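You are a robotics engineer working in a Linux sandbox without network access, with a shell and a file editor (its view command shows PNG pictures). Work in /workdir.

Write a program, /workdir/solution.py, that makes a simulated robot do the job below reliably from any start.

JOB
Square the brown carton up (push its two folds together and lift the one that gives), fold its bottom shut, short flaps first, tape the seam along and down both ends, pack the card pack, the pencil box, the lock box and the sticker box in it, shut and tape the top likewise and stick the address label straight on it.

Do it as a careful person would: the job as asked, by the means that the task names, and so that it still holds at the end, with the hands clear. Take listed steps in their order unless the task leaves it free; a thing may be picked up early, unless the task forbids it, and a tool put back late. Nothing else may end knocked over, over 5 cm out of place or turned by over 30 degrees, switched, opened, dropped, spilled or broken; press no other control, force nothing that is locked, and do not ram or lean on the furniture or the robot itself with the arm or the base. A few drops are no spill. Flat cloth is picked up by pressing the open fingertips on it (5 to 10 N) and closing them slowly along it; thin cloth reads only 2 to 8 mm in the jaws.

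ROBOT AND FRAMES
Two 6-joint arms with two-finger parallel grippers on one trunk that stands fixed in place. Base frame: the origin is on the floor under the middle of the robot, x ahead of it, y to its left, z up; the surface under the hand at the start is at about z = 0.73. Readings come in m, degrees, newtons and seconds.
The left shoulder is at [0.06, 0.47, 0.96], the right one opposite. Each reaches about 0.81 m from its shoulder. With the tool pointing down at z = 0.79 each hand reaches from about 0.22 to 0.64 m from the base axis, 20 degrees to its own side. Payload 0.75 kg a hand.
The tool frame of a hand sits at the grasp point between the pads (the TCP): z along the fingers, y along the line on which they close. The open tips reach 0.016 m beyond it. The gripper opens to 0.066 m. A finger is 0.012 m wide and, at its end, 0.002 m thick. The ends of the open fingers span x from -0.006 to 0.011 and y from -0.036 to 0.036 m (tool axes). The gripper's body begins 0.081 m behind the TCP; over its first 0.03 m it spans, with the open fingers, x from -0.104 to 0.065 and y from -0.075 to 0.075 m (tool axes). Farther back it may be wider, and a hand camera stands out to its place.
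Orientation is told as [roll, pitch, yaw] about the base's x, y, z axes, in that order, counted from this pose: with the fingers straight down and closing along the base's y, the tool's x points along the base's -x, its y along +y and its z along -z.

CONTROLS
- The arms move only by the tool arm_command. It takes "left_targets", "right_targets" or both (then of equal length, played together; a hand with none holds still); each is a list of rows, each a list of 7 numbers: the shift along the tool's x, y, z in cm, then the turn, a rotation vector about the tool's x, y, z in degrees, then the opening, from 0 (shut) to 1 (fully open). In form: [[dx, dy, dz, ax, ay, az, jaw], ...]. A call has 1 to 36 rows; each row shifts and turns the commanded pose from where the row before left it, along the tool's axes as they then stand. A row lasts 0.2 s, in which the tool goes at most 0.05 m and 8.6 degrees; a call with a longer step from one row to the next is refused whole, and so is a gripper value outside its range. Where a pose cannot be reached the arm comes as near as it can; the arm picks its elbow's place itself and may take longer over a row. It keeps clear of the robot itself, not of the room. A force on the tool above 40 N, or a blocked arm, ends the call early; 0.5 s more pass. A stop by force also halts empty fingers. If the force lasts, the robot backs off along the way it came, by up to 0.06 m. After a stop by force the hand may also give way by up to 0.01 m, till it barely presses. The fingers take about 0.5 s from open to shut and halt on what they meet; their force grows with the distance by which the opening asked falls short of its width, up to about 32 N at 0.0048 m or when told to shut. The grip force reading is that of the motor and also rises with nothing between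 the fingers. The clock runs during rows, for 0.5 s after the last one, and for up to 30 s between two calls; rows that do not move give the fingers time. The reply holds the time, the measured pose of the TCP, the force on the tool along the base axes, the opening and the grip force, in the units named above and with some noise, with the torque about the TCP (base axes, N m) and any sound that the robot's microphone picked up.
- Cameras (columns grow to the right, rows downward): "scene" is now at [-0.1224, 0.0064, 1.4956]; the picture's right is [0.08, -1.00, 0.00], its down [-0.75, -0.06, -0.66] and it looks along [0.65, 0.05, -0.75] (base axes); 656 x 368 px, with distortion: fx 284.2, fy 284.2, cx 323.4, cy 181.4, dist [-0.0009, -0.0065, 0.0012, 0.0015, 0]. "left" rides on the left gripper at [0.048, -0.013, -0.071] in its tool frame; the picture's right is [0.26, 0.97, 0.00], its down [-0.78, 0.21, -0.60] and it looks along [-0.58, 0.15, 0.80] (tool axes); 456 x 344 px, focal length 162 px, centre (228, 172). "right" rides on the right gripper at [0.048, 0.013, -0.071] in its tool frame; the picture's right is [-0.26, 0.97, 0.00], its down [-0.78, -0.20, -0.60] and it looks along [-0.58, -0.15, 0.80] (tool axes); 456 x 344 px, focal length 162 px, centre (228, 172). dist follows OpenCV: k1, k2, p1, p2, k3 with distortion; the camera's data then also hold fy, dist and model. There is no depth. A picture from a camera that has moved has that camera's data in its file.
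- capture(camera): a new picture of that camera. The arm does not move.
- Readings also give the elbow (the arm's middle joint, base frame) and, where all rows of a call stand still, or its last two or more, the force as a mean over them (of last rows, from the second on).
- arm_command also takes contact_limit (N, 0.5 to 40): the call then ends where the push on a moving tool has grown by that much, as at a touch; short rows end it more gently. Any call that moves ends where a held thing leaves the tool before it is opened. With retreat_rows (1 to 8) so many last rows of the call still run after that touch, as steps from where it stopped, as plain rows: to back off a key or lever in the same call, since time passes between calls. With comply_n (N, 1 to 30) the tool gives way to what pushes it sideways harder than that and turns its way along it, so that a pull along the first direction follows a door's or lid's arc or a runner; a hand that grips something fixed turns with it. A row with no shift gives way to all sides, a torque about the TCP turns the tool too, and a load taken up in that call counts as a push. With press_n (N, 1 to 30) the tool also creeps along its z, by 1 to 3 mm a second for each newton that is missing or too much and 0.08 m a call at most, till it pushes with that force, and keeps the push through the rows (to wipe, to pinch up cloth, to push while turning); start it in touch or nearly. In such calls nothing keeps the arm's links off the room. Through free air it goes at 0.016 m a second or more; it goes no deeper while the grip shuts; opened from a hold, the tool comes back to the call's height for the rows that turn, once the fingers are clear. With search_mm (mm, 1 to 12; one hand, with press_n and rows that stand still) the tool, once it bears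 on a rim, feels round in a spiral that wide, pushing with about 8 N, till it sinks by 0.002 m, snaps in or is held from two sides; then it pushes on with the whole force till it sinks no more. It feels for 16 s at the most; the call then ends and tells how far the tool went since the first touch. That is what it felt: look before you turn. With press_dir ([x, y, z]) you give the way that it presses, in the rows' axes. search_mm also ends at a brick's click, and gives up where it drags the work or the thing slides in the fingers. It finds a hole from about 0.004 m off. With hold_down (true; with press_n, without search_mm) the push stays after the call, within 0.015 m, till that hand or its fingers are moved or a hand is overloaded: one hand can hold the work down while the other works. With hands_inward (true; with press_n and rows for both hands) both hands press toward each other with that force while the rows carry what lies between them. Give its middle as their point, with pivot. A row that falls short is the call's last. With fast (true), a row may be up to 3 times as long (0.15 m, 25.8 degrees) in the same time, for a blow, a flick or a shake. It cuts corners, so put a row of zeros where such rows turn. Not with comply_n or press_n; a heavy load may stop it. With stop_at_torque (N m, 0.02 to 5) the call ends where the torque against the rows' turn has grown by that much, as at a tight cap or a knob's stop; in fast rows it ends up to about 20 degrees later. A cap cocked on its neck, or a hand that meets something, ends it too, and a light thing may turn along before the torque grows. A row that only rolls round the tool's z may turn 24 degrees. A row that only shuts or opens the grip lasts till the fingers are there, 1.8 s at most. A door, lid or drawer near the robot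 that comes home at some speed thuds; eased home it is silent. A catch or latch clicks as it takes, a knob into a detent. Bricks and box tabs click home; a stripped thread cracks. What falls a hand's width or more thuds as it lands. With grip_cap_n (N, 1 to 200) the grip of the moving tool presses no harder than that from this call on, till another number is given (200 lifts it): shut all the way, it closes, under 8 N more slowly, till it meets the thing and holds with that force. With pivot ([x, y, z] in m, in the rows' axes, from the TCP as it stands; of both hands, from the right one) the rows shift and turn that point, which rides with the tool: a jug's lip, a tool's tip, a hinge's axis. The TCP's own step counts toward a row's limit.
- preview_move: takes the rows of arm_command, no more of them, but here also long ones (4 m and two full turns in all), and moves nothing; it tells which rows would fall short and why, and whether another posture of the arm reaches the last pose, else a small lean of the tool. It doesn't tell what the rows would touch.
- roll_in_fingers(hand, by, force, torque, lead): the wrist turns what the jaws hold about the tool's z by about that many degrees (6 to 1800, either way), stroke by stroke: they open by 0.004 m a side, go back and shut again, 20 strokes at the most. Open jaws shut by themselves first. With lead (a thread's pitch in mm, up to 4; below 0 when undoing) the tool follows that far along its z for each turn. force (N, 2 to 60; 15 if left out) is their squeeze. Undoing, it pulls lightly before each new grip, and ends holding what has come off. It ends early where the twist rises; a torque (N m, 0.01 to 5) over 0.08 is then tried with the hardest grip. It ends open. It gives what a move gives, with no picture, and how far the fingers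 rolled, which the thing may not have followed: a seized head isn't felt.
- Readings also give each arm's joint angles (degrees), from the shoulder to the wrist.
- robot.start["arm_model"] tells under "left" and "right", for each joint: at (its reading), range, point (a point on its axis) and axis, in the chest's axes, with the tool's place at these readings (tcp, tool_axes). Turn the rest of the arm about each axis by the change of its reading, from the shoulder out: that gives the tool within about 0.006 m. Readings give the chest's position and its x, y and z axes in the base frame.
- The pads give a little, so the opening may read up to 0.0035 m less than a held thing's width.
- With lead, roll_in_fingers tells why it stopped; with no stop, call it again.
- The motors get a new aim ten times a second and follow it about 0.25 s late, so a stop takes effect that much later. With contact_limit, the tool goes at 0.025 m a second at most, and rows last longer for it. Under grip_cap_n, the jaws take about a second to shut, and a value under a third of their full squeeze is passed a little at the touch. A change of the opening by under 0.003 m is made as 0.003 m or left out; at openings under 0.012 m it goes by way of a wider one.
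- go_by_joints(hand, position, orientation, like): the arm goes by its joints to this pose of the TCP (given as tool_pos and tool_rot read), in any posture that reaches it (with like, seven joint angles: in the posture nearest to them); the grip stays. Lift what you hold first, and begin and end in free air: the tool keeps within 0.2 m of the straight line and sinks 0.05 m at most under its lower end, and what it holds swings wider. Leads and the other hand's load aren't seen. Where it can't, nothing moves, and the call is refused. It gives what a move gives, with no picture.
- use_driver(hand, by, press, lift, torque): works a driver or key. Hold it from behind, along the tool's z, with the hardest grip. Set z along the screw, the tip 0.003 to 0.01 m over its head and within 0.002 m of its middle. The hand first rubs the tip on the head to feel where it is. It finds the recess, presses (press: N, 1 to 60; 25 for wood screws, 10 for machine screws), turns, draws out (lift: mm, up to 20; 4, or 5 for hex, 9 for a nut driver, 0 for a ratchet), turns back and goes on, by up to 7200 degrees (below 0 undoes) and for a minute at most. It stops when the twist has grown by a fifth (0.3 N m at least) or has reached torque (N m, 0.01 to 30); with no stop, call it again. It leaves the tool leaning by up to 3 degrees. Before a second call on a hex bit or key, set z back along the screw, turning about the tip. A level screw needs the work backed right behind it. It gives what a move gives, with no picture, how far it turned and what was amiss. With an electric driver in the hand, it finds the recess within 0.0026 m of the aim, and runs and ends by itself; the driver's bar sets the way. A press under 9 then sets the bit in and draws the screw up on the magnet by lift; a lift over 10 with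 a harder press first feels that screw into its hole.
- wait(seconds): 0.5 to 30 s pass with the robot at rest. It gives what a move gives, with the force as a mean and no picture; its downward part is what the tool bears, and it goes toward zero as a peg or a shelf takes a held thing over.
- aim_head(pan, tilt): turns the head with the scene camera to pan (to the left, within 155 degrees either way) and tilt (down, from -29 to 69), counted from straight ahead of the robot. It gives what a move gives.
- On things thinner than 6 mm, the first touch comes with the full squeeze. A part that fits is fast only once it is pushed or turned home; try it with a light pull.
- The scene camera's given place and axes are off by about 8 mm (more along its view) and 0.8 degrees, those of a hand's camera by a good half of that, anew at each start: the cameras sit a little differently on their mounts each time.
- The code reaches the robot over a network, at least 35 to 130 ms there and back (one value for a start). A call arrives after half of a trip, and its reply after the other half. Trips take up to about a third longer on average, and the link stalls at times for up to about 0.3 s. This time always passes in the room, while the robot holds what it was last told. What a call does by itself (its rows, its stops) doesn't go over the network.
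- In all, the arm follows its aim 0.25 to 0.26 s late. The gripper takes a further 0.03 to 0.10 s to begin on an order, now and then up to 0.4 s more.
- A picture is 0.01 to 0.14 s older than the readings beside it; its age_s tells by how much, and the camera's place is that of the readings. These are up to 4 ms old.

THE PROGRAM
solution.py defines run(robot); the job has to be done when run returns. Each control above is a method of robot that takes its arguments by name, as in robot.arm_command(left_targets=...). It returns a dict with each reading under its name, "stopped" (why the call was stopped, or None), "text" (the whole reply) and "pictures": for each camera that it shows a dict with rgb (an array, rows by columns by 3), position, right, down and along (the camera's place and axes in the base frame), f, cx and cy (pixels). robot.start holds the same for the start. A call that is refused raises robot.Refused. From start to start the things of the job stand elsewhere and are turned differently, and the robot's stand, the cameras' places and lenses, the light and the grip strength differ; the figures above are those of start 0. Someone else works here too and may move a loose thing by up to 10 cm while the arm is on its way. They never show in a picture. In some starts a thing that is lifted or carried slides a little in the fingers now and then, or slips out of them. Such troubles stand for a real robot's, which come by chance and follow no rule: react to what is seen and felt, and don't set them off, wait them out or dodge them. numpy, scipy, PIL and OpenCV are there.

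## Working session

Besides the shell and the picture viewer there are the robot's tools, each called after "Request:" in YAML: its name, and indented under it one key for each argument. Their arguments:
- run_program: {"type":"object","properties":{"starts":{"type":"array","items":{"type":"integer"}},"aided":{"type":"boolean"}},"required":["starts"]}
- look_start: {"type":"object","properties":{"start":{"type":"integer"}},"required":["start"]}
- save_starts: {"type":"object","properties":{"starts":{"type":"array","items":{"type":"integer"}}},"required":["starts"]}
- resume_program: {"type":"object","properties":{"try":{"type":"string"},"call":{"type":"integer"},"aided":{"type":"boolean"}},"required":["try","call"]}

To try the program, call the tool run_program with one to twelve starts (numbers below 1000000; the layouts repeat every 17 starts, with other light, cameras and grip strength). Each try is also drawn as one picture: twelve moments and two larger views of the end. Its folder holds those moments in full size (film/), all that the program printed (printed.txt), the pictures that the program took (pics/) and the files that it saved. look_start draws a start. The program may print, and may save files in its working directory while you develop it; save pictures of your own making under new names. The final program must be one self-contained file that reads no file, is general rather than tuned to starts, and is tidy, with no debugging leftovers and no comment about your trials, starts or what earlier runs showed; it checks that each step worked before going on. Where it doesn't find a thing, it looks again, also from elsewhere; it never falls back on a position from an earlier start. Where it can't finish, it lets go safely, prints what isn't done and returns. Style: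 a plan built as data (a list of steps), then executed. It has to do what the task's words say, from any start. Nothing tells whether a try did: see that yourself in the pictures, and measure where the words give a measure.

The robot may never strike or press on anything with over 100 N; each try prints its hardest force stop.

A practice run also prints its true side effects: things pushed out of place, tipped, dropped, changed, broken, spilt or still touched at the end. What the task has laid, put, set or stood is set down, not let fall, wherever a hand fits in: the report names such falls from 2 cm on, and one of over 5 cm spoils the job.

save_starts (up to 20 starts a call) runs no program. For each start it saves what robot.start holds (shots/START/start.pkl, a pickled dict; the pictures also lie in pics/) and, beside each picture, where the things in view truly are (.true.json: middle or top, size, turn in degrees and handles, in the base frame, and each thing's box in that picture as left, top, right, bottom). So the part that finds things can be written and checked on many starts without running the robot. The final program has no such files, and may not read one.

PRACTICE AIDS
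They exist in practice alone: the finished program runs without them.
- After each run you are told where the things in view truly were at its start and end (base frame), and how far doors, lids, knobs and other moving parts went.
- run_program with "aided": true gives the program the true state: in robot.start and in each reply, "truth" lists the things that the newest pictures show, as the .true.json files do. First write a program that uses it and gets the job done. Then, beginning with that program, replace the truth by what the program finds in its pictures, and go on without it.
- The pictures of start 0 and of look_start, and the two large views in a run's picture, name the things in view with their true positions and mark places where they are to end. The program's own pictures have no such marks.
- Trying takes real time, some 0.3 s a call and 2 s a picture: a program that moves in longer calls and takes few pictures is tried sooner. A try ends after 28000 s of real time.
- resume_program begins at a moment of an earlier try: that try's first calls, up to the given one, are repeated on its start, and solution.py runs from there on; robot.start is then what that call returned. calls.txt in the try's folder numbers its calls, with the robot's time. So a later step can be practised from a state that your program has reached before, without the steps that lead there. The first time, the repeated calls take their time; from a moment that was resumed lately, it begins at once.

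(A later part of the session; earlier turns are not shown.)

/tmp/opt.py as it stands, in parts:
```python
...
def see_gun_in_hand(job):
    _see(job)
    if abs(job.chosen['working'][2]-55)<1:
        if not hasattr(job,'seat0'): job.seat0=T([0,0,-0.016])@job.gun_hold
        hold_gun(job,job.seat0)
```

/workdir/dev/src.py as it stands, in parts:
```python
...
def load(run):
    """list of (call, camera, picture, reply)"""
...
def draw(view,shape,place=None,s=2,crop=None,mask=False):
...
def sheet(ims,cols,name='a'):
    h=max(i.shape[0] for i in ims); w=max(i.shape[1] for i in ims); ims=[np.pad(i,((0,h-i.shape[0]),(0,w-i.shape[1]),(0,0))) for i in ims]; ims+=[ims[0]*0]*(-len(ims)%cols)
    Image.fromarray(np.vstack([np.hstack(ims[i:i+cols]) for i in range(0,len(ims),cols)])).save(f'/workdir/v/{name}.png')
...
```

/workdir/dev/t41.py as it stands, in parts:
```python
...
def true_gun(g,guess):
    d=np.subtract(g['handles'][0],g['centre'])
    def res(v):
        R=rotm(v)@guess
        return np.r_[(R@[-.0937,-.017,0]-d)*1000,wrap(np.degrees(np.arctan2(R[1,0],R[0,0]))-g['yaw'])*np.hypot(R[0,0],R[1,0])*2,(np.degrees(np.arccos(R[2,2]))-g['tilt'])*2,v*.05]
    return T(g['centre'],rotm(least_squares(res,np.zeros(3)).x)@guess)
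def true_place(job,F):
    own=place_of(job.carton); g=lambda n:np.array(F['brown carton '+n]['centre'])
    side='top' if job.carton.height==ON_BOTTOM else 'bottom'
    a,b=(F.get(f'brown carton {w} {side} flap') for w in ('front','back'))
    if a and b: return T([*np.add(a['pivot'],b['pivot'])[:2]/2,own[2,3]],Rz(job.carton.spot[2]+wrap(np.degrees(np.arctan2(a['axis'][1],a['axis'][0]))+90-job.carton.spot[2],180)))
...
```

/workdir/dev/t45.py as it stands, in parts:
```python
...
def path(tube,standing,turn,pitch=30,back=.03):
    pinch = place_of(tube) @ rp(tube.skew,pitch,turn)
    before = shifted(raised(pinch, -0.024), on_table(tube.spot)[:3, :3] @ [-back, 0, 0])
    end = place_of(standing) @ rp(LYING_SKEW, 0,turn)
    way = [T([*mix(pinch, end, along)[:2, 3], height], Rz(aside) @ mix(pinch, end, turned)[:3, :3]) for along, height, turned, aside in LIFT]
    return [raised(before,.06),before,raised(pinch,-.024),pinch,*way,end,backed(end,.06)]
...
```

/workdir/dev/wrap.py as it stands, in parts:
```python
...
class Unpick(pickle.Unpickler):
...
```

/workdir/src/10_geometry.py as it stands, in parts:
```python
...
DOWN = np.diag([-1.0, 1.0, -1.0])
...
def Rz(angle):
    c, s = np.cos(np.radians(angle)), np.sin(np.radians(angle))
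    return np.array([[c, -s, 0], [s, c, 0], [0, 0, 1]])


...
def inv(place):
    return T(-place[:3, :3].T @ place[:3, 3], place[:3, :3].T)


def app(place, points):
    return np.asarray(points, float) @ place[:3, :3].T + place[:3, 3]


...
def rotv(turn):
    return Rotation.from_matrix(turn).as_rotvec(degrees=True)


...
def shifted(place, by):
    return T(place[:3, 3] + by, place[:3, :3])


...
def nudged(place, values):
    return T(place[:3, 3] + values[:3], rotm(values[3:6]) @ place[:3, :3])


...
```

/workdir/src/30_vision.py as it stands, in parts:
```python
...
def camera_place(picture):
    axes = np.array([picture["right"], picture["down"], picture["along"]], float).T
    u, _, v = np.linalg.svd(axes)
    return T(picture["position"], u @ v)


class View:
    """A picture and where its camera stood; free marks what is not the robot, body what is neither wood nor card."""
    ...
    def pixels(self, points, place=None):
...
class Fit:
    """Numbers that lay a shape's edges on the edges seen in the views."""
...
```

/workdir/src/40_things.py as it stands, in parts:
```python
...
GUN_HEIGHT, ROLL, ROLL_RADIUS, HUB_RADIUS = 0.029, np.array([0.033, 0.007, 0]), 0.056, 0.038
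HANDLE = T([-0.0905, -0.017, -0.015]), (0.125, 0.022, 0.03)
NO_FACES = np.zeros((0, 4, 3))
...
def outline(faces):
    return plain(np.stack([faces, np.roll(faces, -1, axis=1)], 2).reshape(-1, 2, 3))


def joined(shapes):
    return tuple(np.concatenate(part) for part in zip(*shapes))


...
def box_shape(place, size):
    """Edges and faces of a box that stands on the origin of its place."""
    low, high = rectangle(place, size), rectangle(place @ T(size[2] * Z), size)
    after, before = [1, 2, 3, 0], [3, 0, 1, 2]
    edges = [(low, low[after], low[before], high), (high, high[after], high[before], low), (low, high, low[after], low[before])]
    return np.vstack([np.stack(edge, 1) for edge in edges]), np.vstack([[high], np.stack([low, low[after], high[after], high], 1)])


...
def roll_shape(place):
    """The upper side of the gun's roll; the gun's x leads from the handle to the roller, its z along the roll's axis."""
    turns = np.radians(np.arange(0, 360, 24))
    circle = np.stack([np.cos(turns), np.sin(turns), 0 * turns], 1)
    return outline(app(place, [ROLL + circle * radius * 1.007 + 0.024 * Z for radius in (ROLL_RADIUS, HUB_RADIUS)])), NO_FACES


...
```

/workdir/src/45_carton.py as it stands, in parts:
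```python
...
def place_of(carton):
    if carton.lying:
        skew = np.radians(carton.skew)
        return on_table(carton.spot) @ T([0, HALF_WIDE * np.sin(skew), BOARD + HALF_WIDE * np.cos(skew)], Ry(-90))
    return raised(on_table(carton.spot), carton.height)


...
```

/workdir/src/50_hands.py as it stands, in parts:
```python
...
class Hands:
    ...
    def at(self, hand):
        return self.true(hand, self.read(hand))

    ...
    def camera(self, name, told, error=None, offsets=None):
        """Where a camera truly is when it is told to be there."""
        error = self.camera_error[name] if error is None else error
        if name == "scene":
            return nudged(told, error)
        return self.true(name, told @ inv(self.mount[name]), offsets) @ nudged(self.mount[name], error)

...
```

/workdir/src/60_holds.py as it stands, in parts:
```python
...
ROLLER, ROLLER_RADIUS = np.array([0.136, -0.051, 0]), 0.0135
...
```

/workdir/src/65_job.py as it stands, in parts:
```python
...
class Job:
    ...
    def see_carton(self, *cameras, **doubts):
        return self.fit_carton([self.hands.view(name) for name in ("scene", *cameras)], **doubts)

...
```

View /workdir/v/a.png

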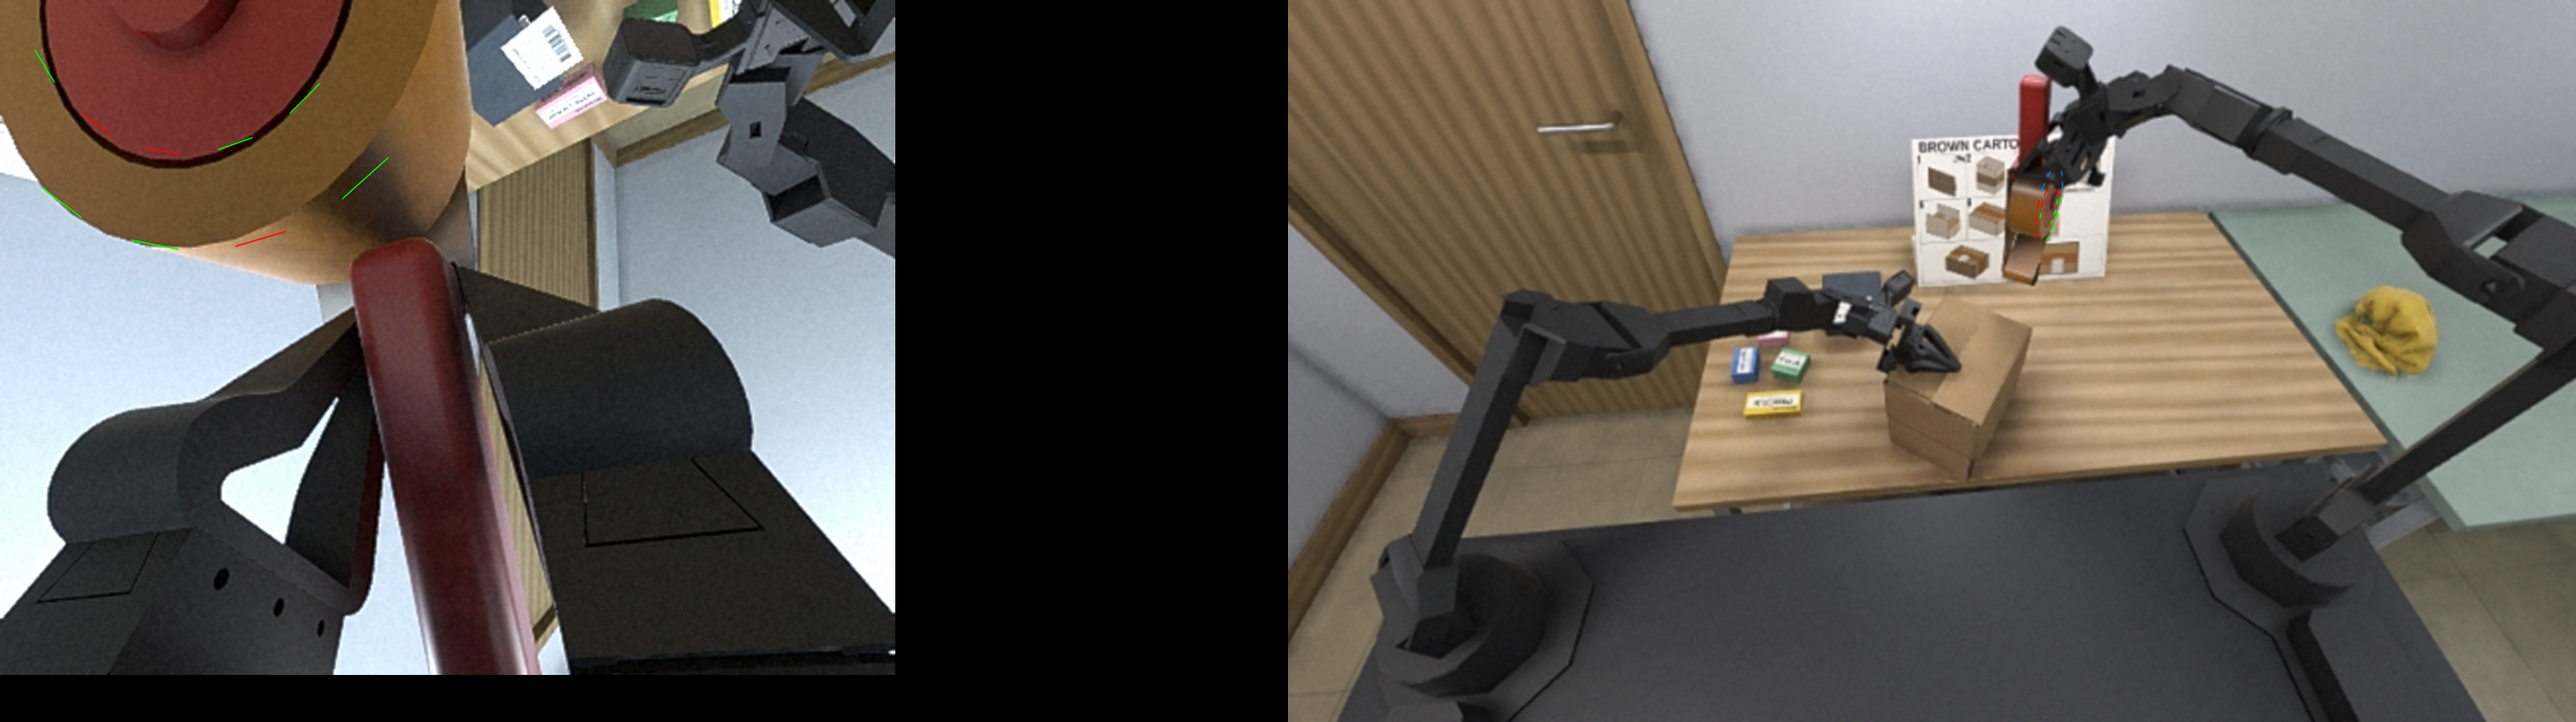

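```bash
cd /workdir && cat > dev/t46.py <<'E'
import sys; sys.path.insert(0,'/workdir/dev')
from t41 import *
def hs(H): return '%s %s'%((H[:3,3]*1000).round(),rotv(H[:3,:3]@Rz(180)@DOWN).round())
def mk(job,x):
    i,c,p,r=x; v=View(p,job.hands.camera(c,camera_place(p))); v.name,v.told,v.reply=c,camera_place(p),r; return v
def circ(im,v,G,col):
    t=np.radians(np.arange(0,360,3)); c=np.stack([np.cos(t),np.sin(t),0*t],1)
    for r in (ROLL_RADIUS,HUB_RADIUS):
        P=app(G,ROLL+c*r*1.007+.024*Z); ok=app(inv(v.place),P)[:,2]>.01
        for p in v.pixels(P)[ok]: cv2.circle(im,tuple(int(a) for a in p),1,col,-1)
    E=app(G@HANDLE[0],np.array([[x,y,.015] for x in np.linspace(-.0625,.0625,40) for y in (-.011,.011)])); ok=app(inv(v.place),E)[:,2]>.01
    for p in v.pixels(E)[ok]: cv2.circle(im,tuple(int(a) for a in p),1,col,-1)
ims=[]
C=Unpick(open('/tmp/tapes.pkl','rb')).load(); print([c[0][4:] for c in C])
for run,side,job,looks in C:
    if side!='bottom' or run not in sys.argv[1:]: continue
    look=looks[0]; job.hands.reading=look[0][3]; V=[mk(job,x) for x in look]; it=iter(V); job.hands.view=lambda n:next(it); see_gun_in_hand(job)
    F={t['name']:t for v in V for t in v.reply['truth']}; G=job.hands.at('right')@inv(job.gun_hold); Gt=true_gun(F['red tape gun'],G[:3,:3])
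    print(run,'own',hs(job.gun_hold),'true',hs(inv(Gt)@job.hands.at('right')))
    im=V[0].rgb.copy(); circ(im,V[0],G,(0,255,0)); circ(im,V[0],Gt,(0,100,255)); ims.append(im[:250])
sheet(ims,3)
E
python3 dev/t46.py 135_start90 129_start83 129_start80 129_start84 129_start81 129_start55
```

```text
['start61', 'start61', 'start64', 'start64', 'start66', 'start66', 'start67', 'start67', 'start68', 'start68', 'start69', 'start70', 'start70', 'start71', 'start71', 'start73', 'start73', 'start74', 'start74', 'start75', 'start75', 'start55', 'start55', 'start69', 'start69', 'start72', 'start72', 'start76', 'start76', 'start77', 'start77', 'start79', 'start79', 'start80', 'start80', 'start81', 'start81', 'start82', 'start82', 'start83', 'start83', 'start84', 'start84', 'start85', 'start85', 'start86', 'start86', 'start90', 'start90']
129_start55 own [-52. -19.  -6.] [ -1. -50.  -1.] true [-41. -11. -13.] [  1. -50.   0.]
129_start80 own [-50. -19.  -7.] [ -0. -42.  -1.] true [-39. -14.   7.] [ -0. -42.  -1.]
129_start81 own [-52. -19. -10.] [ -1. -52.  -2.] true [-41. -15.  -3.] [  0. -52.  -1.]
129_start83 own [-52. -19.  -5.] [ -1. -51.  -2.] true [-40. -20. -12.] [ -1. -52.  -0.]
129_start84 own [-47. -18.  -4.] [ -0. -36.  -1.] true [-39. -10.  -8.] [ -1. -37.   1.]
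135_start90 own [-49. -18.  -7.] [  1. -32.  -0.] true [-38. -13. -10.] [  2. -37.  -2.]
```

View /workdir/v/a.png

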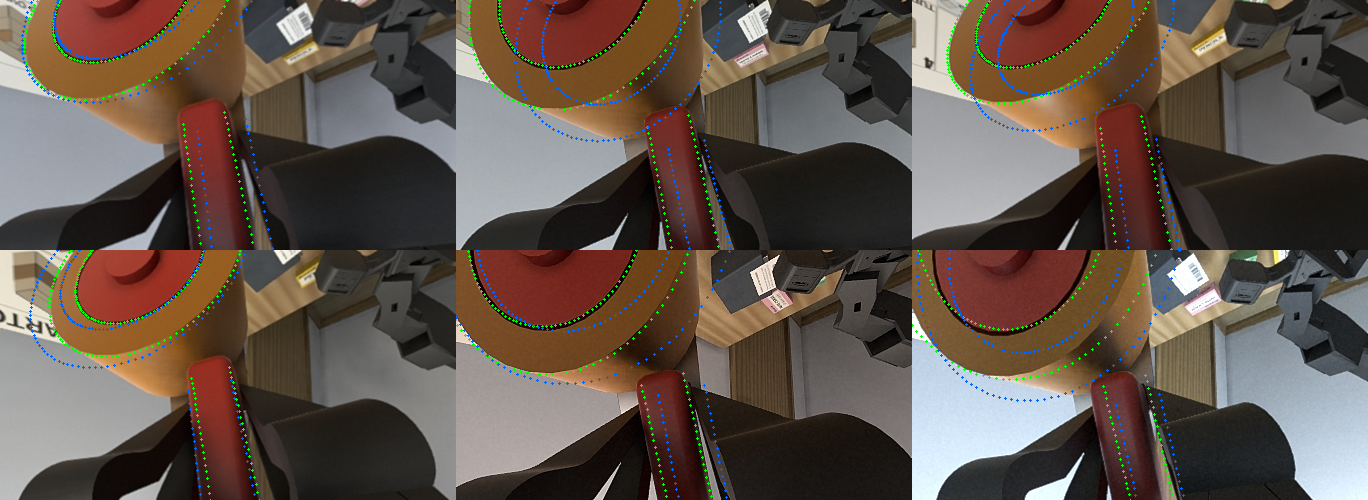

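```bash
cd /workdir && sed -n '/^class Pieces/,$p' src/30_vision.py
```

```text
class Pieces:
    """The edges of a shape that a view should show, cut into short lines.

    An edge is its two ends and two more points. For the edge of a coloured body these lie on its two faces,
    and it counts only as part of the body's outline; for any other edge they repeat its ends.
    """

    def __init__(self, view, shape, place=None, length=14):
        self.view = view
        edges, faces = shape
        place = view.place if place is None else place
        spans = np.linalg.norm(np.diff(view.pixels(edges[:, :2], place), axis=1)[:, 0], axis=1)
        rays = edges - place[:3, 3]
        sides = np.sign(np.round((np.cross(rays[:, 0], rays[:, 1])[:, None] * rays[:, 2:]).sum(2), 9))
        counts = np.clip(np.minimum(spans / length, np.linalg.norm(edges[:, 1] - edges[:, 0], axis=1) / 0.018), 1, 12).astype(int)
        self.edge = np.repeat(np.arange(len(edges)), counts)
        self.share = np.concatenate([0.04 + 0.92 * (np.arange(n)[:, None] + [0, 1]) / n for n in counts])
        points = self.points(edges)
        ends = view.pixels(points, place)
        height, width = view.free.shape
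        keep = ((ends > 2) & (ends < [width - 3, height - 3])).all((1, 2))
        keep &= (sides[:, 0] == sides[:, 1])[self.edge]
        keep &= (app(inv(place), points)[..., 2] > 0.03).all(1) & (np.linalg.norm(ends[:, 1] - ends[:, 0], axis=1) > 4)
        keep &= ~covered(place[:3, 3], points.reshape(-1, 3), faces).reshape(-1, 2).any(1)
        self.edge, self.share, self.ends = self.edge[keep], self.share[keep], ends[keep]
        self.inside = sides[self.edge, 0]

    def points(self, edges):
        start, end = edges[self.edge, :1], edges[self.edge, 1:2]
        return start + (end - start) * self.share[..., None]

    def look(self, reach):
        self.normal, self.strength, self.hidden = self.view.edge_strength(self.ends, self.inside, reach)

    def shift(self, edges, place=None):
        """How far each piece has gone across itself, in pixels, when the edges lie like this."""
        middle = self.view.pixels(self.points(edges).mean(1), place)
        return ((middle - self.ends.mean(1)) * self.normal).sum(1)

    def nearest_edges(self):
        """Where the edge beside each piece lies, and how much to trust it."""
        self.look(4)
        strength = np.where(self.hidden, 0, self.strength)
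        peak = (strength[:, 1:-1] >= strength[:, :-2]) & (strength[:, 1:-1] >= strength[:, 2:])
        at = (strength[:, 1:-1] * peak * np.exp(-np.arange(-3, 4) ** 2 / 40)).argmax(1) + 1
        rows = np.arange(len(at))
        left, top, right = (self.strength[rows, at + k] for k in (-1, 0, 1))
        self.found = at - 4 + np.clip((right - left) / np.maximum(4 * top - 2 * left - 2 * right, 1e-6), -0.5, 0.5)
        self.trust = np.clip((top - 0.25) / 0.35, 0, 1) * peak[rows, at - 1] * ~self.hidden[rows, at]


class Fit:
    """Numbers that lay a shape's edges on the edges seen in the views."""

    def __init__(self, views, shape, guess, spread, places=None, start=None, rounds=3):
        self.views, self.shape = views, shape
        self.places = places or (lambda values: [view.place for view in views])
        self.guess, self.spread = np.array(guess, float), np.array(spread, float)
        self.values, self.score, self.seen, self.doubt = self.guess if start is None else start, 0.0, 0, self.spread
        for narrow in (1.0, 0.35) if start is None else ():
            self.search(narrow)
        for _ in range(rounds):
            self.refine()

    def cut(self):
        shape = self.shape(self.values)
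        return [(k, pieces) for k, place in enumerate(self.places(self.values))
                for pieces in [Pieces(self.views[k], shape, place)] if len(pieces.edge)]

    def slopes(self, parts):
        def shifts(values):
            edges, places = self.shape(values)[0], self.places(values)
            return np.concatenate([pieces.shift(edges, places[k]) for k, pieces in parts])

        here = shifts(self.values)
        return here, np.array([(shifts(self.values + step) - here) * 20 for step in np.diag(self.spread / 20)]).T

    def search(self, narrow):
        parts = self.cut()
        if not parts:
            return
        for _, pieces in parts:
            pieces.look(1)
        here, slopes = self.slopes(parts)
        reach = int(np.clip(2.5 * narrow * np.percentile(np.linalg.norm(slopes, axis=1), 85), 5, 70))
        for _, pieces in parts:
            pieces.look(reach)
        strength = np.concatenate([np.where(pieces.hidden, 0.4, pieces.strength) for _, pieces in parts])
        random = np.random.default_rng(0)
        rows, start = np.arange(len(here)), (self.values - self.guess) / self.spread
        best, width = np.zeros((1, len(start))), narrow
        for blur in np.geomspace(max(reach / 10, 1), 0.7, 6):
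            soft = gaussian_filter1d(maximum_filter1d(strength, 1 + 2 * int(blur / 1.5), axis=1), blur, axis=1)
            soft[:, [0, -1]] = 0.25
            tries = best[random.integers(len(best), size=3000)]
            tries = np.vstack([best, tries + random.normal(size=tries.shape) * width * (random.random(tries.shape) < 0.7)])
            at = np.clip(np.rint(tries @ slopes.T + here + reach), 0, 2 * reach).astype(int)
            merit = soft[rows, at].sum(1) - 0.25 * ((tries + start) ** 2).sum(1)
            best, width = tries[np.argsort(-merit)[:40]], width * 0.55
        self.values = self.values + best[0] * self.spread

    def refine(self):
        parts = self.parts = self.cut()
        if not parts:
            return
        for _, pieces in parts:
            pieces.nearest_edges()
        here, slopes = self.slopes(parts)
        wanted = np.concatenate([pieces.found for _, pieces in parts]) - here
        trust = np.concatenate([pieces.trust for _, pieces in parts])
        start, step = (self.values - self.guess) / self.spread, np.zeros(len(self.guess))
        for _ in range(6):
            miss = wanted - slopes @ step
            weight = trust / (1 + (miss / 0.9) ** 2)
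            normal = slopes.T @ (slopes * weight[:, None]) + np.eye(len(step))
            step = np.linalg.solve(normal, slopes.T @ (weight * wanted) - start)
        self.values = self.values + step * self.spread
        self.doubt = np.sqrt(np.diag(np.linalg.inv(normal))) * self.spread
        shown = ~np.concatenate([pieces.hidden[:, 4] for _, pieces in parts])
        self.seen = int(shown.sum())
        self.score = float((trust * np.exp(-(miss / 1.6) ** 2)).sum() / (self.seen + 2))
```

```bash
cd /workdir && cat > dev/t48.py <<'E'
import sys; sys.path.insert(0,'/workdir/dev')
from t41 import *
def mk(job,x):
    i,c,p,r=x; v=View(p,job.hands.camera(c,camera_place(p))); v.name,v.told,v.reply=c,camera_place(p),r; return v
R=[]
for run,side,job,looks in Unpick(open('/tmp/tapes.pkl','rb')).load():
    line=f'{run} {side:6}'
    for look in looks[:2]:
        job.hands.reading=look[0][3]; V=[mk(job,x) for x in look]; hands=job.hands; it=iter(V[2:]); hands.view=lambda n:next(it)
        job.see_carton(shift=.005,flaps=1)
        F={t['name']:t for v in V for t in v.reply['truth']}; P=place_of(job.carton); Pt=true_place(job,F)
        def fit(droop,spread=8):
            hold=lambda values: nudged(job.gun_hold, values)
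            f=Fit(V[:2], lambda values: roll_shape(hands.at("right") @ inv(hold(values))), [0,0,0,0,droop,0], [0.005, 0.001, 0.005, 1, spread, 1]); f.hold=hold(f.values); return f
        a=fit(0); fs=[fit(d,5) for d in (-10,-5,0,5,10)]; b=max(fs,key=lambda f:f.score)
        row=[]
        for f in (a,b):
            G=hands.at('right')@inv(f.hold); Gt=true_gun(F['red tape gun'],G[:3,:3])
            e=(app(inv(Pt),app(Gt,ROLLER))-app(inv(P),app(G,ROLLER)))*1000 if Pt is not None else [np.nan]*3
            row+=[f.score,rotv(f.hold[:3,:3]@Rz(180)@DOWN)[1],e[0]]
        line+=' | %.2f %3.0f %5.1f  %.2f %3.0f %5.1f'%tuple(row); R.append(row); job.gun_hold=b.hold
    if abs(R[-1][2]-R[-1][5])>2 or abs(R[-2][2]-R[-2][5])>2 or min(R[-1][3],R[-2][3])<.6 or max(abs(R[-1][5]),abs(R[-2][5]))>6: print(line)
R=np.array(R); print(np.nanmean(R,0),np.nanstd(R,0),np.nanmin(R,0),np.nanmax(R,0))
E
time python3 dev/t48.py
```

```text
128_start71 bottom | 0.68 -49  -1.5  0.68 -49  -1.7 | 0.65 -49   1.2  0.66 -48   3.3
129_start80 top    | 0.50 -41  -1.9  0.55 -42  -3.4 | 0.55 -45   0.7  0.59 -44   4.1
129_start84 bottom | 0.69 -36   3.4  0.69 -36   2.7 | 0.67 -37   2.6  0.67 -38  -0.6
135_start86 bottom | 0.68 -53  -0.0  0.68 -53   0.4 | 0.51 -54  -0.1  0.54 -53   0.9
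135_start90 bottom | 0.53 -32   4.9  0.54 -32   4.8 | 0.50 -37   2.0  0.57 -38   0.1
135_start90 top    | 0.49 -41  -7.2  0.49 -41  -7.2 | 0.60 -47   0.6  0.60 -47   1.6
[  0.677 -47.583   0.118   0.686 -47.524   0.224] [0.06  4.906 2.349 0.056 4.835 2.396] [  0.493 -54.357  -7.158   0.493 -54.331  -7.162] [  0.791 -32.295   5.112   0.791 -32.349   4.912]
real	0m34.366s
user	0m43.497s
sys	0m0.378s
```

```bash
cd /workdir && cat > dev/t48.py <<'E'
import sys; sys.path.insert(0,'/workdir/dev')
from t41 import *
def mk(job,x):
    i,c,p,r=x; v=View(p,job.hands.camera(c,camera_place(p))); v.name,v.told,v.reply=c,camera_place(p),r; return v
def fine(place):
    turns = np.radians(np.arange(0, 360, 12))
    circle = np.stack([np.cos(turns), np.sin(turns), 0 * turns], 1)
    return outline(app(place, [ROLL + circle * radius * 1.002 + 0.024 * Z for radius in (ROLL_RADIUS, HUB_RADIUS)])), NO_FACES
R=[]; ims=[]
for run,side,job,looks in Unpick(open('/tmp/tapes.pkl','rb')).load():
    line=f'{run} {side:6}'
    for look in looks[:2]:
        job.hands.reading=look[0][3]; V=[mk(job,x) for x in look]; hands=job.hands; it=iter(V[2:]); hands.view=lambda n:next(it)
        job.see_carton(shift=.005,flaps=1)
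        F={t['name']:t for v in V for t in v.reply['truth']}; P=place_of(job.carton); Pt=true_place(job,F)
        def fit(spread,shape=roll_shape,views=V[:2],start=None):
            hold=lambda values: nudged(job.gun_hold, values)
            f=Fit(views, lambda values: shape(hands.at("right") @ inv(hold(values))), np.zeros(6), spread); f.hold=hold(f.values); return f
        fs=[fit([0.005, 0.001, 0.005, 1, 8, 1]),fit([0.005, 0.001, 0.005, 1, 8, 1],fine),fit([0.005, 0.002, 0.005, 3, 8, 3],fine),fit([0.005, 0.001, 0.005, 1, 8, 1],fine,V[:1])]
        row=[]
        for f in fs:
            G=hands.at('right')@inv(f.hold); Gt=true_gun(F['red tape gun'],G[:3,:3])
            e=(app(inv(Pt),app(Gt,ROLLER))-app(inv(P),app(G,ROLLER)))*1000 if Pt is not None else [np.nan]*3
            row+=[f.score,rotv(f.hold[:3,:3]@Rz(180)@DOWN)[1],e[0]]
            if run=='135_start90' and side=='bottom' and look is looks[0]: ims.append(draw(V[0],fine(G),s=1)[:250]); print(f.values)
        line+=' |'+' %.2f %3.0f %5.1f '*4%tuple(row); R.append(row); job.gun_hold=fs[1].hold
    if '90' in run or np.abs(np.array(R[-2:])[:,2::3]).max()>7: print(line)
R=np.array(R); print(np.nanmean(R,0),np.nanstd(R,0),np.nanmin(R,0),np.nanmax(R,0),sep='\n'); sheet(ims,2)
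E
time python3 dev/t48.py
```

```text
128_start66 bottom | 0.70 -39  -0.6  0.70 -40  -2.1  0.73 -40  -5.9  0.74 -40  -2.6  | 0.68 -41  -3.2  0.70 -42  -7.5  0.75 -43 -10.4  0.77 -42  -7.5 
128_start66 top    | 0.66 -39   2.3  0.77 -40  -1.8  0.82 -41  -3.9  0.77 -40  -1.8  | 0.71 -46  -3.5  0.79 -46  -5.6  0.82 -47  -7.8  0.79 -46  -5.6 
128_start68 top    | 0.61 -45  -1.3  0.66 -45  -4.6  0.73 -45  -7.3  0.72 -45  -4.9  | 0.62 -48   0.3  0.74 -49  -2.8  0.75 -49  -4.1  0.80 -49  -3.0 
128_start75 bottom | 0.68 -43  -0.6  0.69 -44  -3.4  0.66 -44  -3.4  0.76 -44  -3.1  | 0.58 -45  -2.5  0.66 -45  -5.6  0.73 -45  -8.5  0.75 -45  -6.0 
129_start69 bottom | 0.71 -42  -4.7  0.80 -42  -5.5  0.81 -42  -6.3  0.79 -42  -5.6  | 0.65 -44  -6.6  0.76 -43  -7.0  0.80 -43  -7.4  0.79 -43  -6.9 
129_start83 top    | 0.69 -51  -4.8  0.83 -51  -5.1  0.86 -52  -7.4  0.81 -51  -4.7  | 0.76 -51  -0.0  0.83 -51  -1.3  0.83 -51  -1.8  0.81 -51  -1.4 
[ 0.001 -0.    -0.005  0.662  8.705 -0.182]
[-0.001 -0.002 -0.005  1.276  4.058 -2.551]
[-0.004 -0.002 -0.002  0.302  3.628 -5.106]
[-0.001 -0.002 -0.005  1.282  4.052 -2.434]
135_start90 bottom | 0.53 -32   4.9  0.50 -37  -9.4  0.65 -37 -13.8  0.56 -37  -9.3  | 0.51 -36   0.9  0.60 -39 -10.1  0.77 -40 -14.0  0.71 -39  -9.1 
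135_start90 top    | 0.49 -41  -7.2  0.59 -41 -11.6  0.79 -41 -14.8  0.59 -41 -11.6  | 0.56 -47  -3.0  0.78 -49  -9.4  0.80 -49 -11.2  0.78 -49  -9.4 
[  0.68  -47.513  -0.011   0.759 -47.598  -1.219   0.789 -47.75   -2.846   0.783 -47.568  -1.17 ]
[0.061 4.915 2.396 0.056 4.692 3.254 0.043 4.647 3.571 0.049 4.693 3.287]
[  0.493 -54.357  -7.158   0.501 -54.415 -11.551   0.649 -54.522 -14.767   0.556 -54.415 -11.551]
[  0.805 -32.295   5.226   0.873 -34.921   5.71    0.883 -34.848   5.679   0.873 -34.922   5.675]
real	0m27.313s
user	0m36.758s
sys	0m0.353s
```

View /workdir/v/a.png

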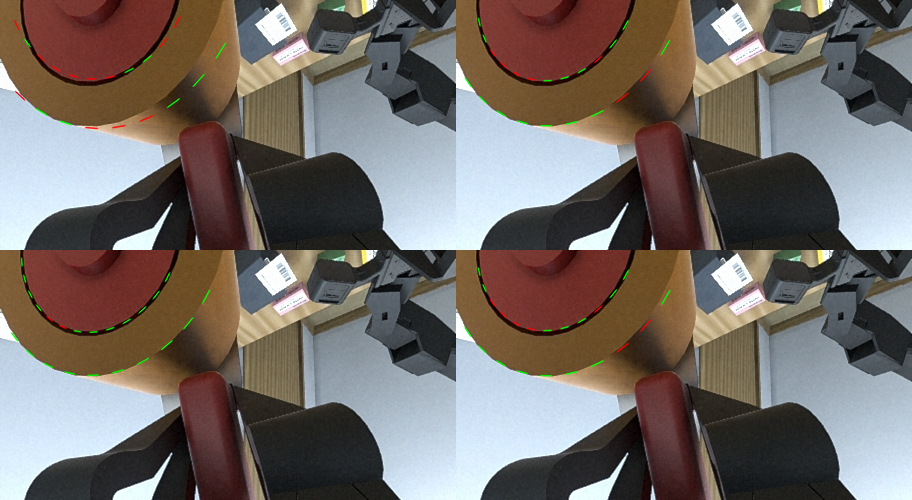

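```bash
cd /workdir && sed -n 1,62p src/40_things.py; grep -n "def nudged" -A4 src/10_geometry.py; sed -n '/^class View/,/^class Pieces/p' src/30_vision.py
```

```text
# ---------------------------------------------------------------- what the things look like

@dataclass
class Item:
    size: tuple  # length, width and height as it lies now
    colour: Colour

    def ways_to_lie(self):
        long, middle, short = sorted(self.size, reverse=True)
        return {(long, middle, short), (long, short, middle), (middle, short, long)}


ITEMS = {
    "card pack": Item((0.092, 0.056, 0.024), Colour(-4, 20, 0.18, 0.85)),
    "pencil box": Item((0.096, 0.046, 0.018), Colour(77, 14, 0.58)),
    "lock box": Item((0.062, 0.042, 0.032), Colour(219, 25, 0.25)),
    "sticker box": Item((0.054, 0.054, 0.028), Colour(147, 22, 0.25)),
}
RED = Colour(5, 16, 0.95)
WHITE = Colour(0, 180, 0.0, 0.13, 0.25)
DARK = Colour(0, 180, 0.0, 0.2, -9.0, -0.3)
BROWN = Colour(47, 18, 0.22, 0.62)
FEEDER_SIZE, LABEL_SIZE, LABEL_HEIGHT, LABEL_AHEAD = (0.118, 0.12, 0.075), (0.06, 0.076), 0.076, 0.053
LEAFLET_SIZE = (0.19, 0.42, 0.28)
FLAT_SIZE, FLAT_MIDDLE = (0.244, 0.36, 0.013), T([0, -0.075, 0])
GUN_HEIGHT, ROLL, ROLL_RADIUS, HUB_RADIUS = 0.029, np.array([0.033, 0.007, 0]), 0.056, 0.038
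HANDLE = T([-0.0905, -0.017, -0.015]), (0.125, 0.022, 0.03)
NO_FACES = np.zeros((0, 4, 3))


def plain(lines):
    return np.tile(lines, (1, 2, 1))


def outline(faces):
    return plain(np.stack([faces, np.roll(faces, -1, axis=1)], 2).reshape(-1, 2, 3))


def joined(shapes):
    return tuple(np.concatenate(part) for part in zip(*shapes))


def rectangle(place, size):
    return app(place, np.array([[1, 1, 0], [-1, 1, 0], [-1, -1, 0], [1, -1, 0]]) * [size[0] / 2, size[1] / 2, 0])


def box_shape(place, size):
    """Edges and faces of a box that stands on the origin of its place."""
    low, high = rectangle(place, size), rectangle(place @ T(size[2] * Z), size)
    after, before = [1, 2, 3, 0], [3, 0, 1, 2]
    edges = [(low, low[after], low[before], high), (high, high[after], high[before], low), (low, high, low[after], low[before])]
    return np.vstack([np.stack(edge, 1) for edge in edges]), np.vstack([[high], np.stack([low, low[after], high[after], high], 1)])


def label_shape(place):
    return outline(np.array([rectangle(place, LABEL_SIZE)])), NO_FACES


def feeder_shape(place):
    """The feeder; its x leads away from the label that sticks out of it."""
    return np.zeros((0, 4, 3)), box_shape(place, FEEDER_SIZE)[1]

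101:def nudged(place, values):
102-    return T(place[:3, 3] + values[:3], rotm(values[3:6]) @ place[:3, :3])
103-
104-
105-def mix(a, b, share):
class View:
    """A picture and where its camera stood; free marks what is not the robot, body what is neither wood nor card."""

    def __init__(self, picture, place):
        self.place, self.rgb = place, np.asarray(picture["rgb"])
        self.focal = np.array([picture["f"], picture.get("fy", picture["f"])], float)
        self.centre = np.array([picture["cx"], picture["cy"]], float) - 0.5
        self.lens = np.array(picture.get("dist", np.zeros(5)), float)
        r, g, b = np.moveaxis(np.log(self.rgb.astype(np.float32) + 12), 2, 0)
        self.tones = np.dstack([(r + g + b) / 3, 1.5 * (r - g), 1.0 * (g - b)])
        soft = cv2.GaussianBlur(self.rgb, (0, 0), 1).astype(np.float32)
        top, low = soft.max(2), soft.min(2)
        robot = ((top < 100) & (top - low < 9 + 0.12 * top)).astype(np.uint8)
        robot = cv2.morphologyEx(robot, cv2.MORPH_OPEN, np.ones((5, 5), np.uint8))
        self.free = 1 - cv2.dilate(robot, np.ones((3, 3), np.uint8)).astype(np.float32)
        self.wood = self.wood_tones()
        self.body = np.clip(np.linalg.norm((self.tones - self.wood)[..., 1:], axis=2) / 0.1 - 1.1, 0, 1)

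    def pixels(self, points, place=None):
        local = app(inv(self.place if place is None else place), points)
        x, y = np.moveaxis(local[..., :2] / np.maximum(local[..., 2:], 1e-3), -1, 0)
        k1, k2, p1, p2, k3 = self.lens
        r2 = np.minimum(x * x + y * y, 4)
        gain = 1 + r2 * (k1 + r2 * (k2 + r2 * k3))
        bent = [x * gain + 2 * p1 * x * y + p2 * (r2 + 2 * x * x), y * gain + 2 * p2 * x * y + p1 * (r2 + 2 * y * y)]
        return np.stack(bent, -1) * self.focal + self.centre

    def on_level(self, pixels, height):
        """The points at this height that the pixels show."""
        matrix = np.array([[self.focal[0], 0, self.centre[0]], [0, self.focal[1], self.centre[1]], [0, 0, 1]])
        flat = cv2.undistortPoints(np.array(pixels, np.float64).reshape(-1, 1, 2), matrix, self.lens)[:, 0]
        rays = np.c_[flat, np.ones(len(flat))] @ self.place[:3, :3].T
        return self.place[:3, 3] + rays * ((height - self.place[2, 3]) / np.minimum(rays[:, 2:], -1e-3))

    def sample(self, image, pixels):
        grid = np.asarray(pixels, np.float32)
        flat = grid.reshape(-1, grid.shape[-2], 2)
        got = cv2.remap(image, flat, None, cv2.INTER_LINEAR, borderValue=0)
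        return got.reshape(grid.shape[:-1] + image.shape[2:])

    def plan(self, image, height, grid=GRID):
        """The image as seen from above, if all in it lay at this height."""
        return self.sample(image, self.pixels(grid + (height - TABLE) * Z))

    def wood_tones(self):
        """The wood in the middle of the table is the measure of all colours."""
        shown = self.plan(self.free, TABLE, TABLE_MIDDLE) > 0.9
        tones = self.plan(self.tones, TABLE, TABLE_MIDDLE)[shown] if shown.sum() > 200 else self.tones[self.free > 0]
        return np.median(tones, axis=0) if len(tones) else np.zeros(3, np.float32)

    def painted(self, colour):
        """1 where a pixel has this colour, else 0."""
        light, red, yellow = np.moveaxis(cv2.GaussianBlur(self.tones, (0, 0), 0.6) - self.wood + WOOD, 2, 0)
        depth, hue = np.hypot(red, yellow), np.degrees(np.arctan2(yellow, red))
        right = (np.abs(wrap(hue - colour.hue)) <= colour.width) & (depth >= colour.palest) & (depth < colour.deepest)
        return (right & (light > colour.darkest) & (light < colour.lightest)).astype(np.float32)

    @cached_property
    def smooth(self):
        """1 where the picture shows neither an edge nor the wood's grain."""
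        light = gaussian_filter1d(self.tones[..., 0], 2, axis=1)
        grain = np.hypot(*(order ** 1.2 * gaussian_filter1d(light, 1.1, axis=0, order=order) for order in (1, 2)))
        wood = self.plan(grain, TABLE, TABLE_MIDDLE)[self.plan(self.free, TABLE, TABLE_MIDDLE) > 0.9]
        return (grain < 0.35 * np.median(wood)).astype(np.float32)

    def share(self, image, faces):
        """The mean of an image over what is seen of these faces."""
        mask = np.zeros_like(self.free)
        for face in faces:
            cv2.fillConvexPoly(mask, self.pixels(face).clip(-2000, 2000).astype(np.int32), 1.0)
        return (mask * self.free * image).sum() / ((mask * self.free).sum() + 1)

    def uncover(self, points):
        """Tells that what is dark between these points is not the robot."""
        if (app(inv(self.place), points)[:, 2] > 0.03).all():
            hull = cv2.convexHull(self.pixels(points).clip(-2000, 2000).astype(np.int32))
            cv2.fillConvexPoly(self.free, hull, 1.0)
            cv2.polylines(self.free, [hull], True, 1.0, 9)

    def edge_strength(self, ends, inside, reach):
        """For each short line: how much of an edge or dark streak runs beside it, pixel by pixel, 0 to 1."""
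        run = ends[:, 1] - ends[:, 0]
        normal = run[:, ::-1] * [-1, 1] / np.linalg.norm(run, axis=1, keepdims=True)
        along = ends[:, None, 0] + run[:, None] * np.linspace(0.05, 0.95, 10)[:, None]
        grid = along[:, :, None] + normal[:, None, None] * np.arange(-reach - 3, reach + 4)[:, None]
        tones = self.sample(self.tones, grid).mean(1)
        step = gaussian_filter1d(tones, 1.1, axis=1, order=1) * 1.1
        streak = gaussian_filter1d(tones[..., 0], 1.1, axis=1, order=2).clip(0) * 1.5
        energy = np.sqrt((step ** 2).sum(2) + streak ** 2)
        entering = gaussian_filter1d(self.sample(self.body, grid).mean(1), 1.5, axis=1, order=1) * inside[:, None]
        likely = np.where(inside[:, None] == 0, 1, np.clip(entering * 7, 0, 1))
        energy = np.where(inside[:, None] == 0, energy, np.linalg.norm(step * [0.4, 1, 1], axis=2))
        hidden = maximum_filter1d(1 - self.sample(self.free, grid).mean(1), 5, axis=1) > 0.05
        return normal, (likely * energy / (energy + 0.014))[:, 3:-3], hidden[:, 3:-3]


def covered(eye, points, faces):
    """Which points lie behind one of the faces (parallelograms), seen from the eye."""
    if not len(faces):
        return np.zeros(len(points), bool)
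    corner, u, v = faces[:, 0], faces[:, 1] - faces[:, 0], faces[:, 3] - faces[:, 0]
    normal = np.cross(u, v)
    rays = points - eye
    share = ((corner - eye) * normal).sum(1) / (rays @ normal.T + 1e-12)
    hit = eye + rays[:, None] * share[..., None] - corner
    area = (normal ** 2).sum(1)
    a, b = (hit * np.cross(v, normal)).sum(2) / area, (hit * np.cross(normal, u)).sum(2) / area
    before = (1 - share) * np.linalg.norm(rays, axis=1)[:, None] > 0.005
    return (before & (share > 0) & (a > 0) & (a < 1) & (b > 0) & (b < 1)).any(1)


class Pieces:
```

```bash
cd /workdir && cat > dev/t48.py <<'E'
import sys; sys.path.insert(0,'/workdir/dev')
from t41 import *
def mk(job,x):
    i,c,p,r=x; v=View(p,job.hands.camera(c,camera_place(p))); v.name,v.told,v.reply=c,camera_place(p),r; return v
def circles(place,zs=(.024,),radii=(ROLL_RADIUS,HUB_RADIUS),step=12):
    turns = np.radians(np.arange(0, 360, step))
    circle = np.stack([np.cos(turns), np.sin(turns), 0 * turns], 1)
    return outline(app(place, [ROLL + circle * radius * (1.002 if step==12 else 1.007) + z * Z for radius in radii for z in zs])), NO_FACES
R=[]; ims=[]
for run,side,job,looks in Unpick(open('/tmp/tapes.pkl','rb')).load():
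    line=f'{run} {side:6}'
    for look in looks[:2]:
        job.hands.reading=look[0][3]; V=[mk(job,x) for x in look]; hands=job.hands; it=iter(V[2:]); hands.view=lambda n:next(it)
        job.see_carton(shift=.005,flaps=1)
        F={t['name']:t for v in V for t in v.reply['truth']}; P=place_of(job.carton); Pt=true_place(job,F)
        hold=lambda values: nudged(job.gun_hold, values)
        f=Fit(V[:1], lambda values: circles(hands.at("right") @ inv(hold(values))), np.zeros(6), [0.005, 0.001, 0.005, 1.5, 8, 2]); H=hold(f.values)
        G=hands.at('right')@inv(H); Gt=true_gun(F['red tape gun'],G[:3,:3])
        err=lambda G:((app(inv(Pt),app(Gt,ROLLER))-app(inv(P),app(G,ROLLER)))*1000)
        row=[f.score,*err(G)]
        for shape in (lambda g:circles(g,step=24), lambda g:joined([circles(g,step=24),box_shape(g@HANDLE[0],HANDLE[1])])):
            g=Fit(V[1:2], lambda v: shape(shifted(G,v)), np.zeros(3), [.006]*3); G2=shifted(G,g.values)
            row+=[g.score,*err(G2)]
        if len(ims)<18 and look is looks[0] and side=='bottom' and run>'128_start7':
            c=V[1].pixels(app(G,ROLL)); im=draw(V[1],shape(G2),s=3,crop=(c[0]-35,max(0,c[1]-65),c[0]+35,c[1]+50)); ims.append(im)
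        line+=' |'+' %.2f %5.1f  '*3%tuple(np.array(row).reshape(3,4)[:,:2].ravel()); R.append(row); job.gun_hold=H
    if '90' in run or np.abs(np.array(R[-2:])[:,1::4]).max()>7: print(line)
R=np.array(R); print(np.nanmean(R,0),np.nanstd(R,0),np.nanmin(R,0),np.nanmax(R,0),sep='\n'); sheet(ims,9)
E
time python3 dev/t48.py
```

```text
128_start66 bottom | 0.78  -4.8   0.63  -3.5   0.47  -3.5   | 0.82  -9.9   0.61  -7.3   0.44  -7.4  
128_start66 top    | 0.80  -2.9   0.72  -0.6   0.45  -1.0   | 0.81  -7.3   0.65  -7.2   0.50  -6.1  
128_start67 top    | 0.80  -1.2   0.50  -1.0   0.45   9.9   | 0.82  -3.6   0.65  -2.5   0.58  -2.2  
128_start75 bottom | 0.74  -3.7   0.70  -2.2   0.61  -2.2   | 0.82  -7.7   0.55  -3.5   0.47  -3.4  
129_start69 bottom | 0.80  -6.1   0.62  -6.3   0.52  -6.3   | 0.83  -7.1   0.59  -7.0   0.51  -6.8  
129_start76 top    | 0.80   1.7   0.63  -1.1   0.47   7.9   | 0.83  -0.5   0.61  -0.7   0.59  -0.7  
135_start90 bottom | 0.70 -12.3   0.56  -2.9   0.42  -2.8   | 0.83 -13.1   0.56  -5.4   0.39  -6.2  
135_start90 top    | 0.78 -13.9   0.55  -5.9   0.39  -7.1   | 0.80 -10.9   0.56  -4.1   0.42  -3.9  
[ 0.808 -2.309 12.757 11.83   0.622 -1.885 12.933 12.155  0.529 -1.728 12.916 12.238]
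[0.037 3.55  3.403 2.217 0.077 2.562 3.552 2.908 0.078 2.925 3.465 3.329]
[  0.677 -13.933   1.983   7.517   0.385  -7.272   1.514   6.022   0.335  -7.404   3.43    5.39 ]
[ 0.888  5.744 24.712 17.392  0.769  3.849 26.081 19.658  0.717  9.857 24.454 20.018]
real	0m20.562s
user	0m29.785s
sys	0m0.466s
```

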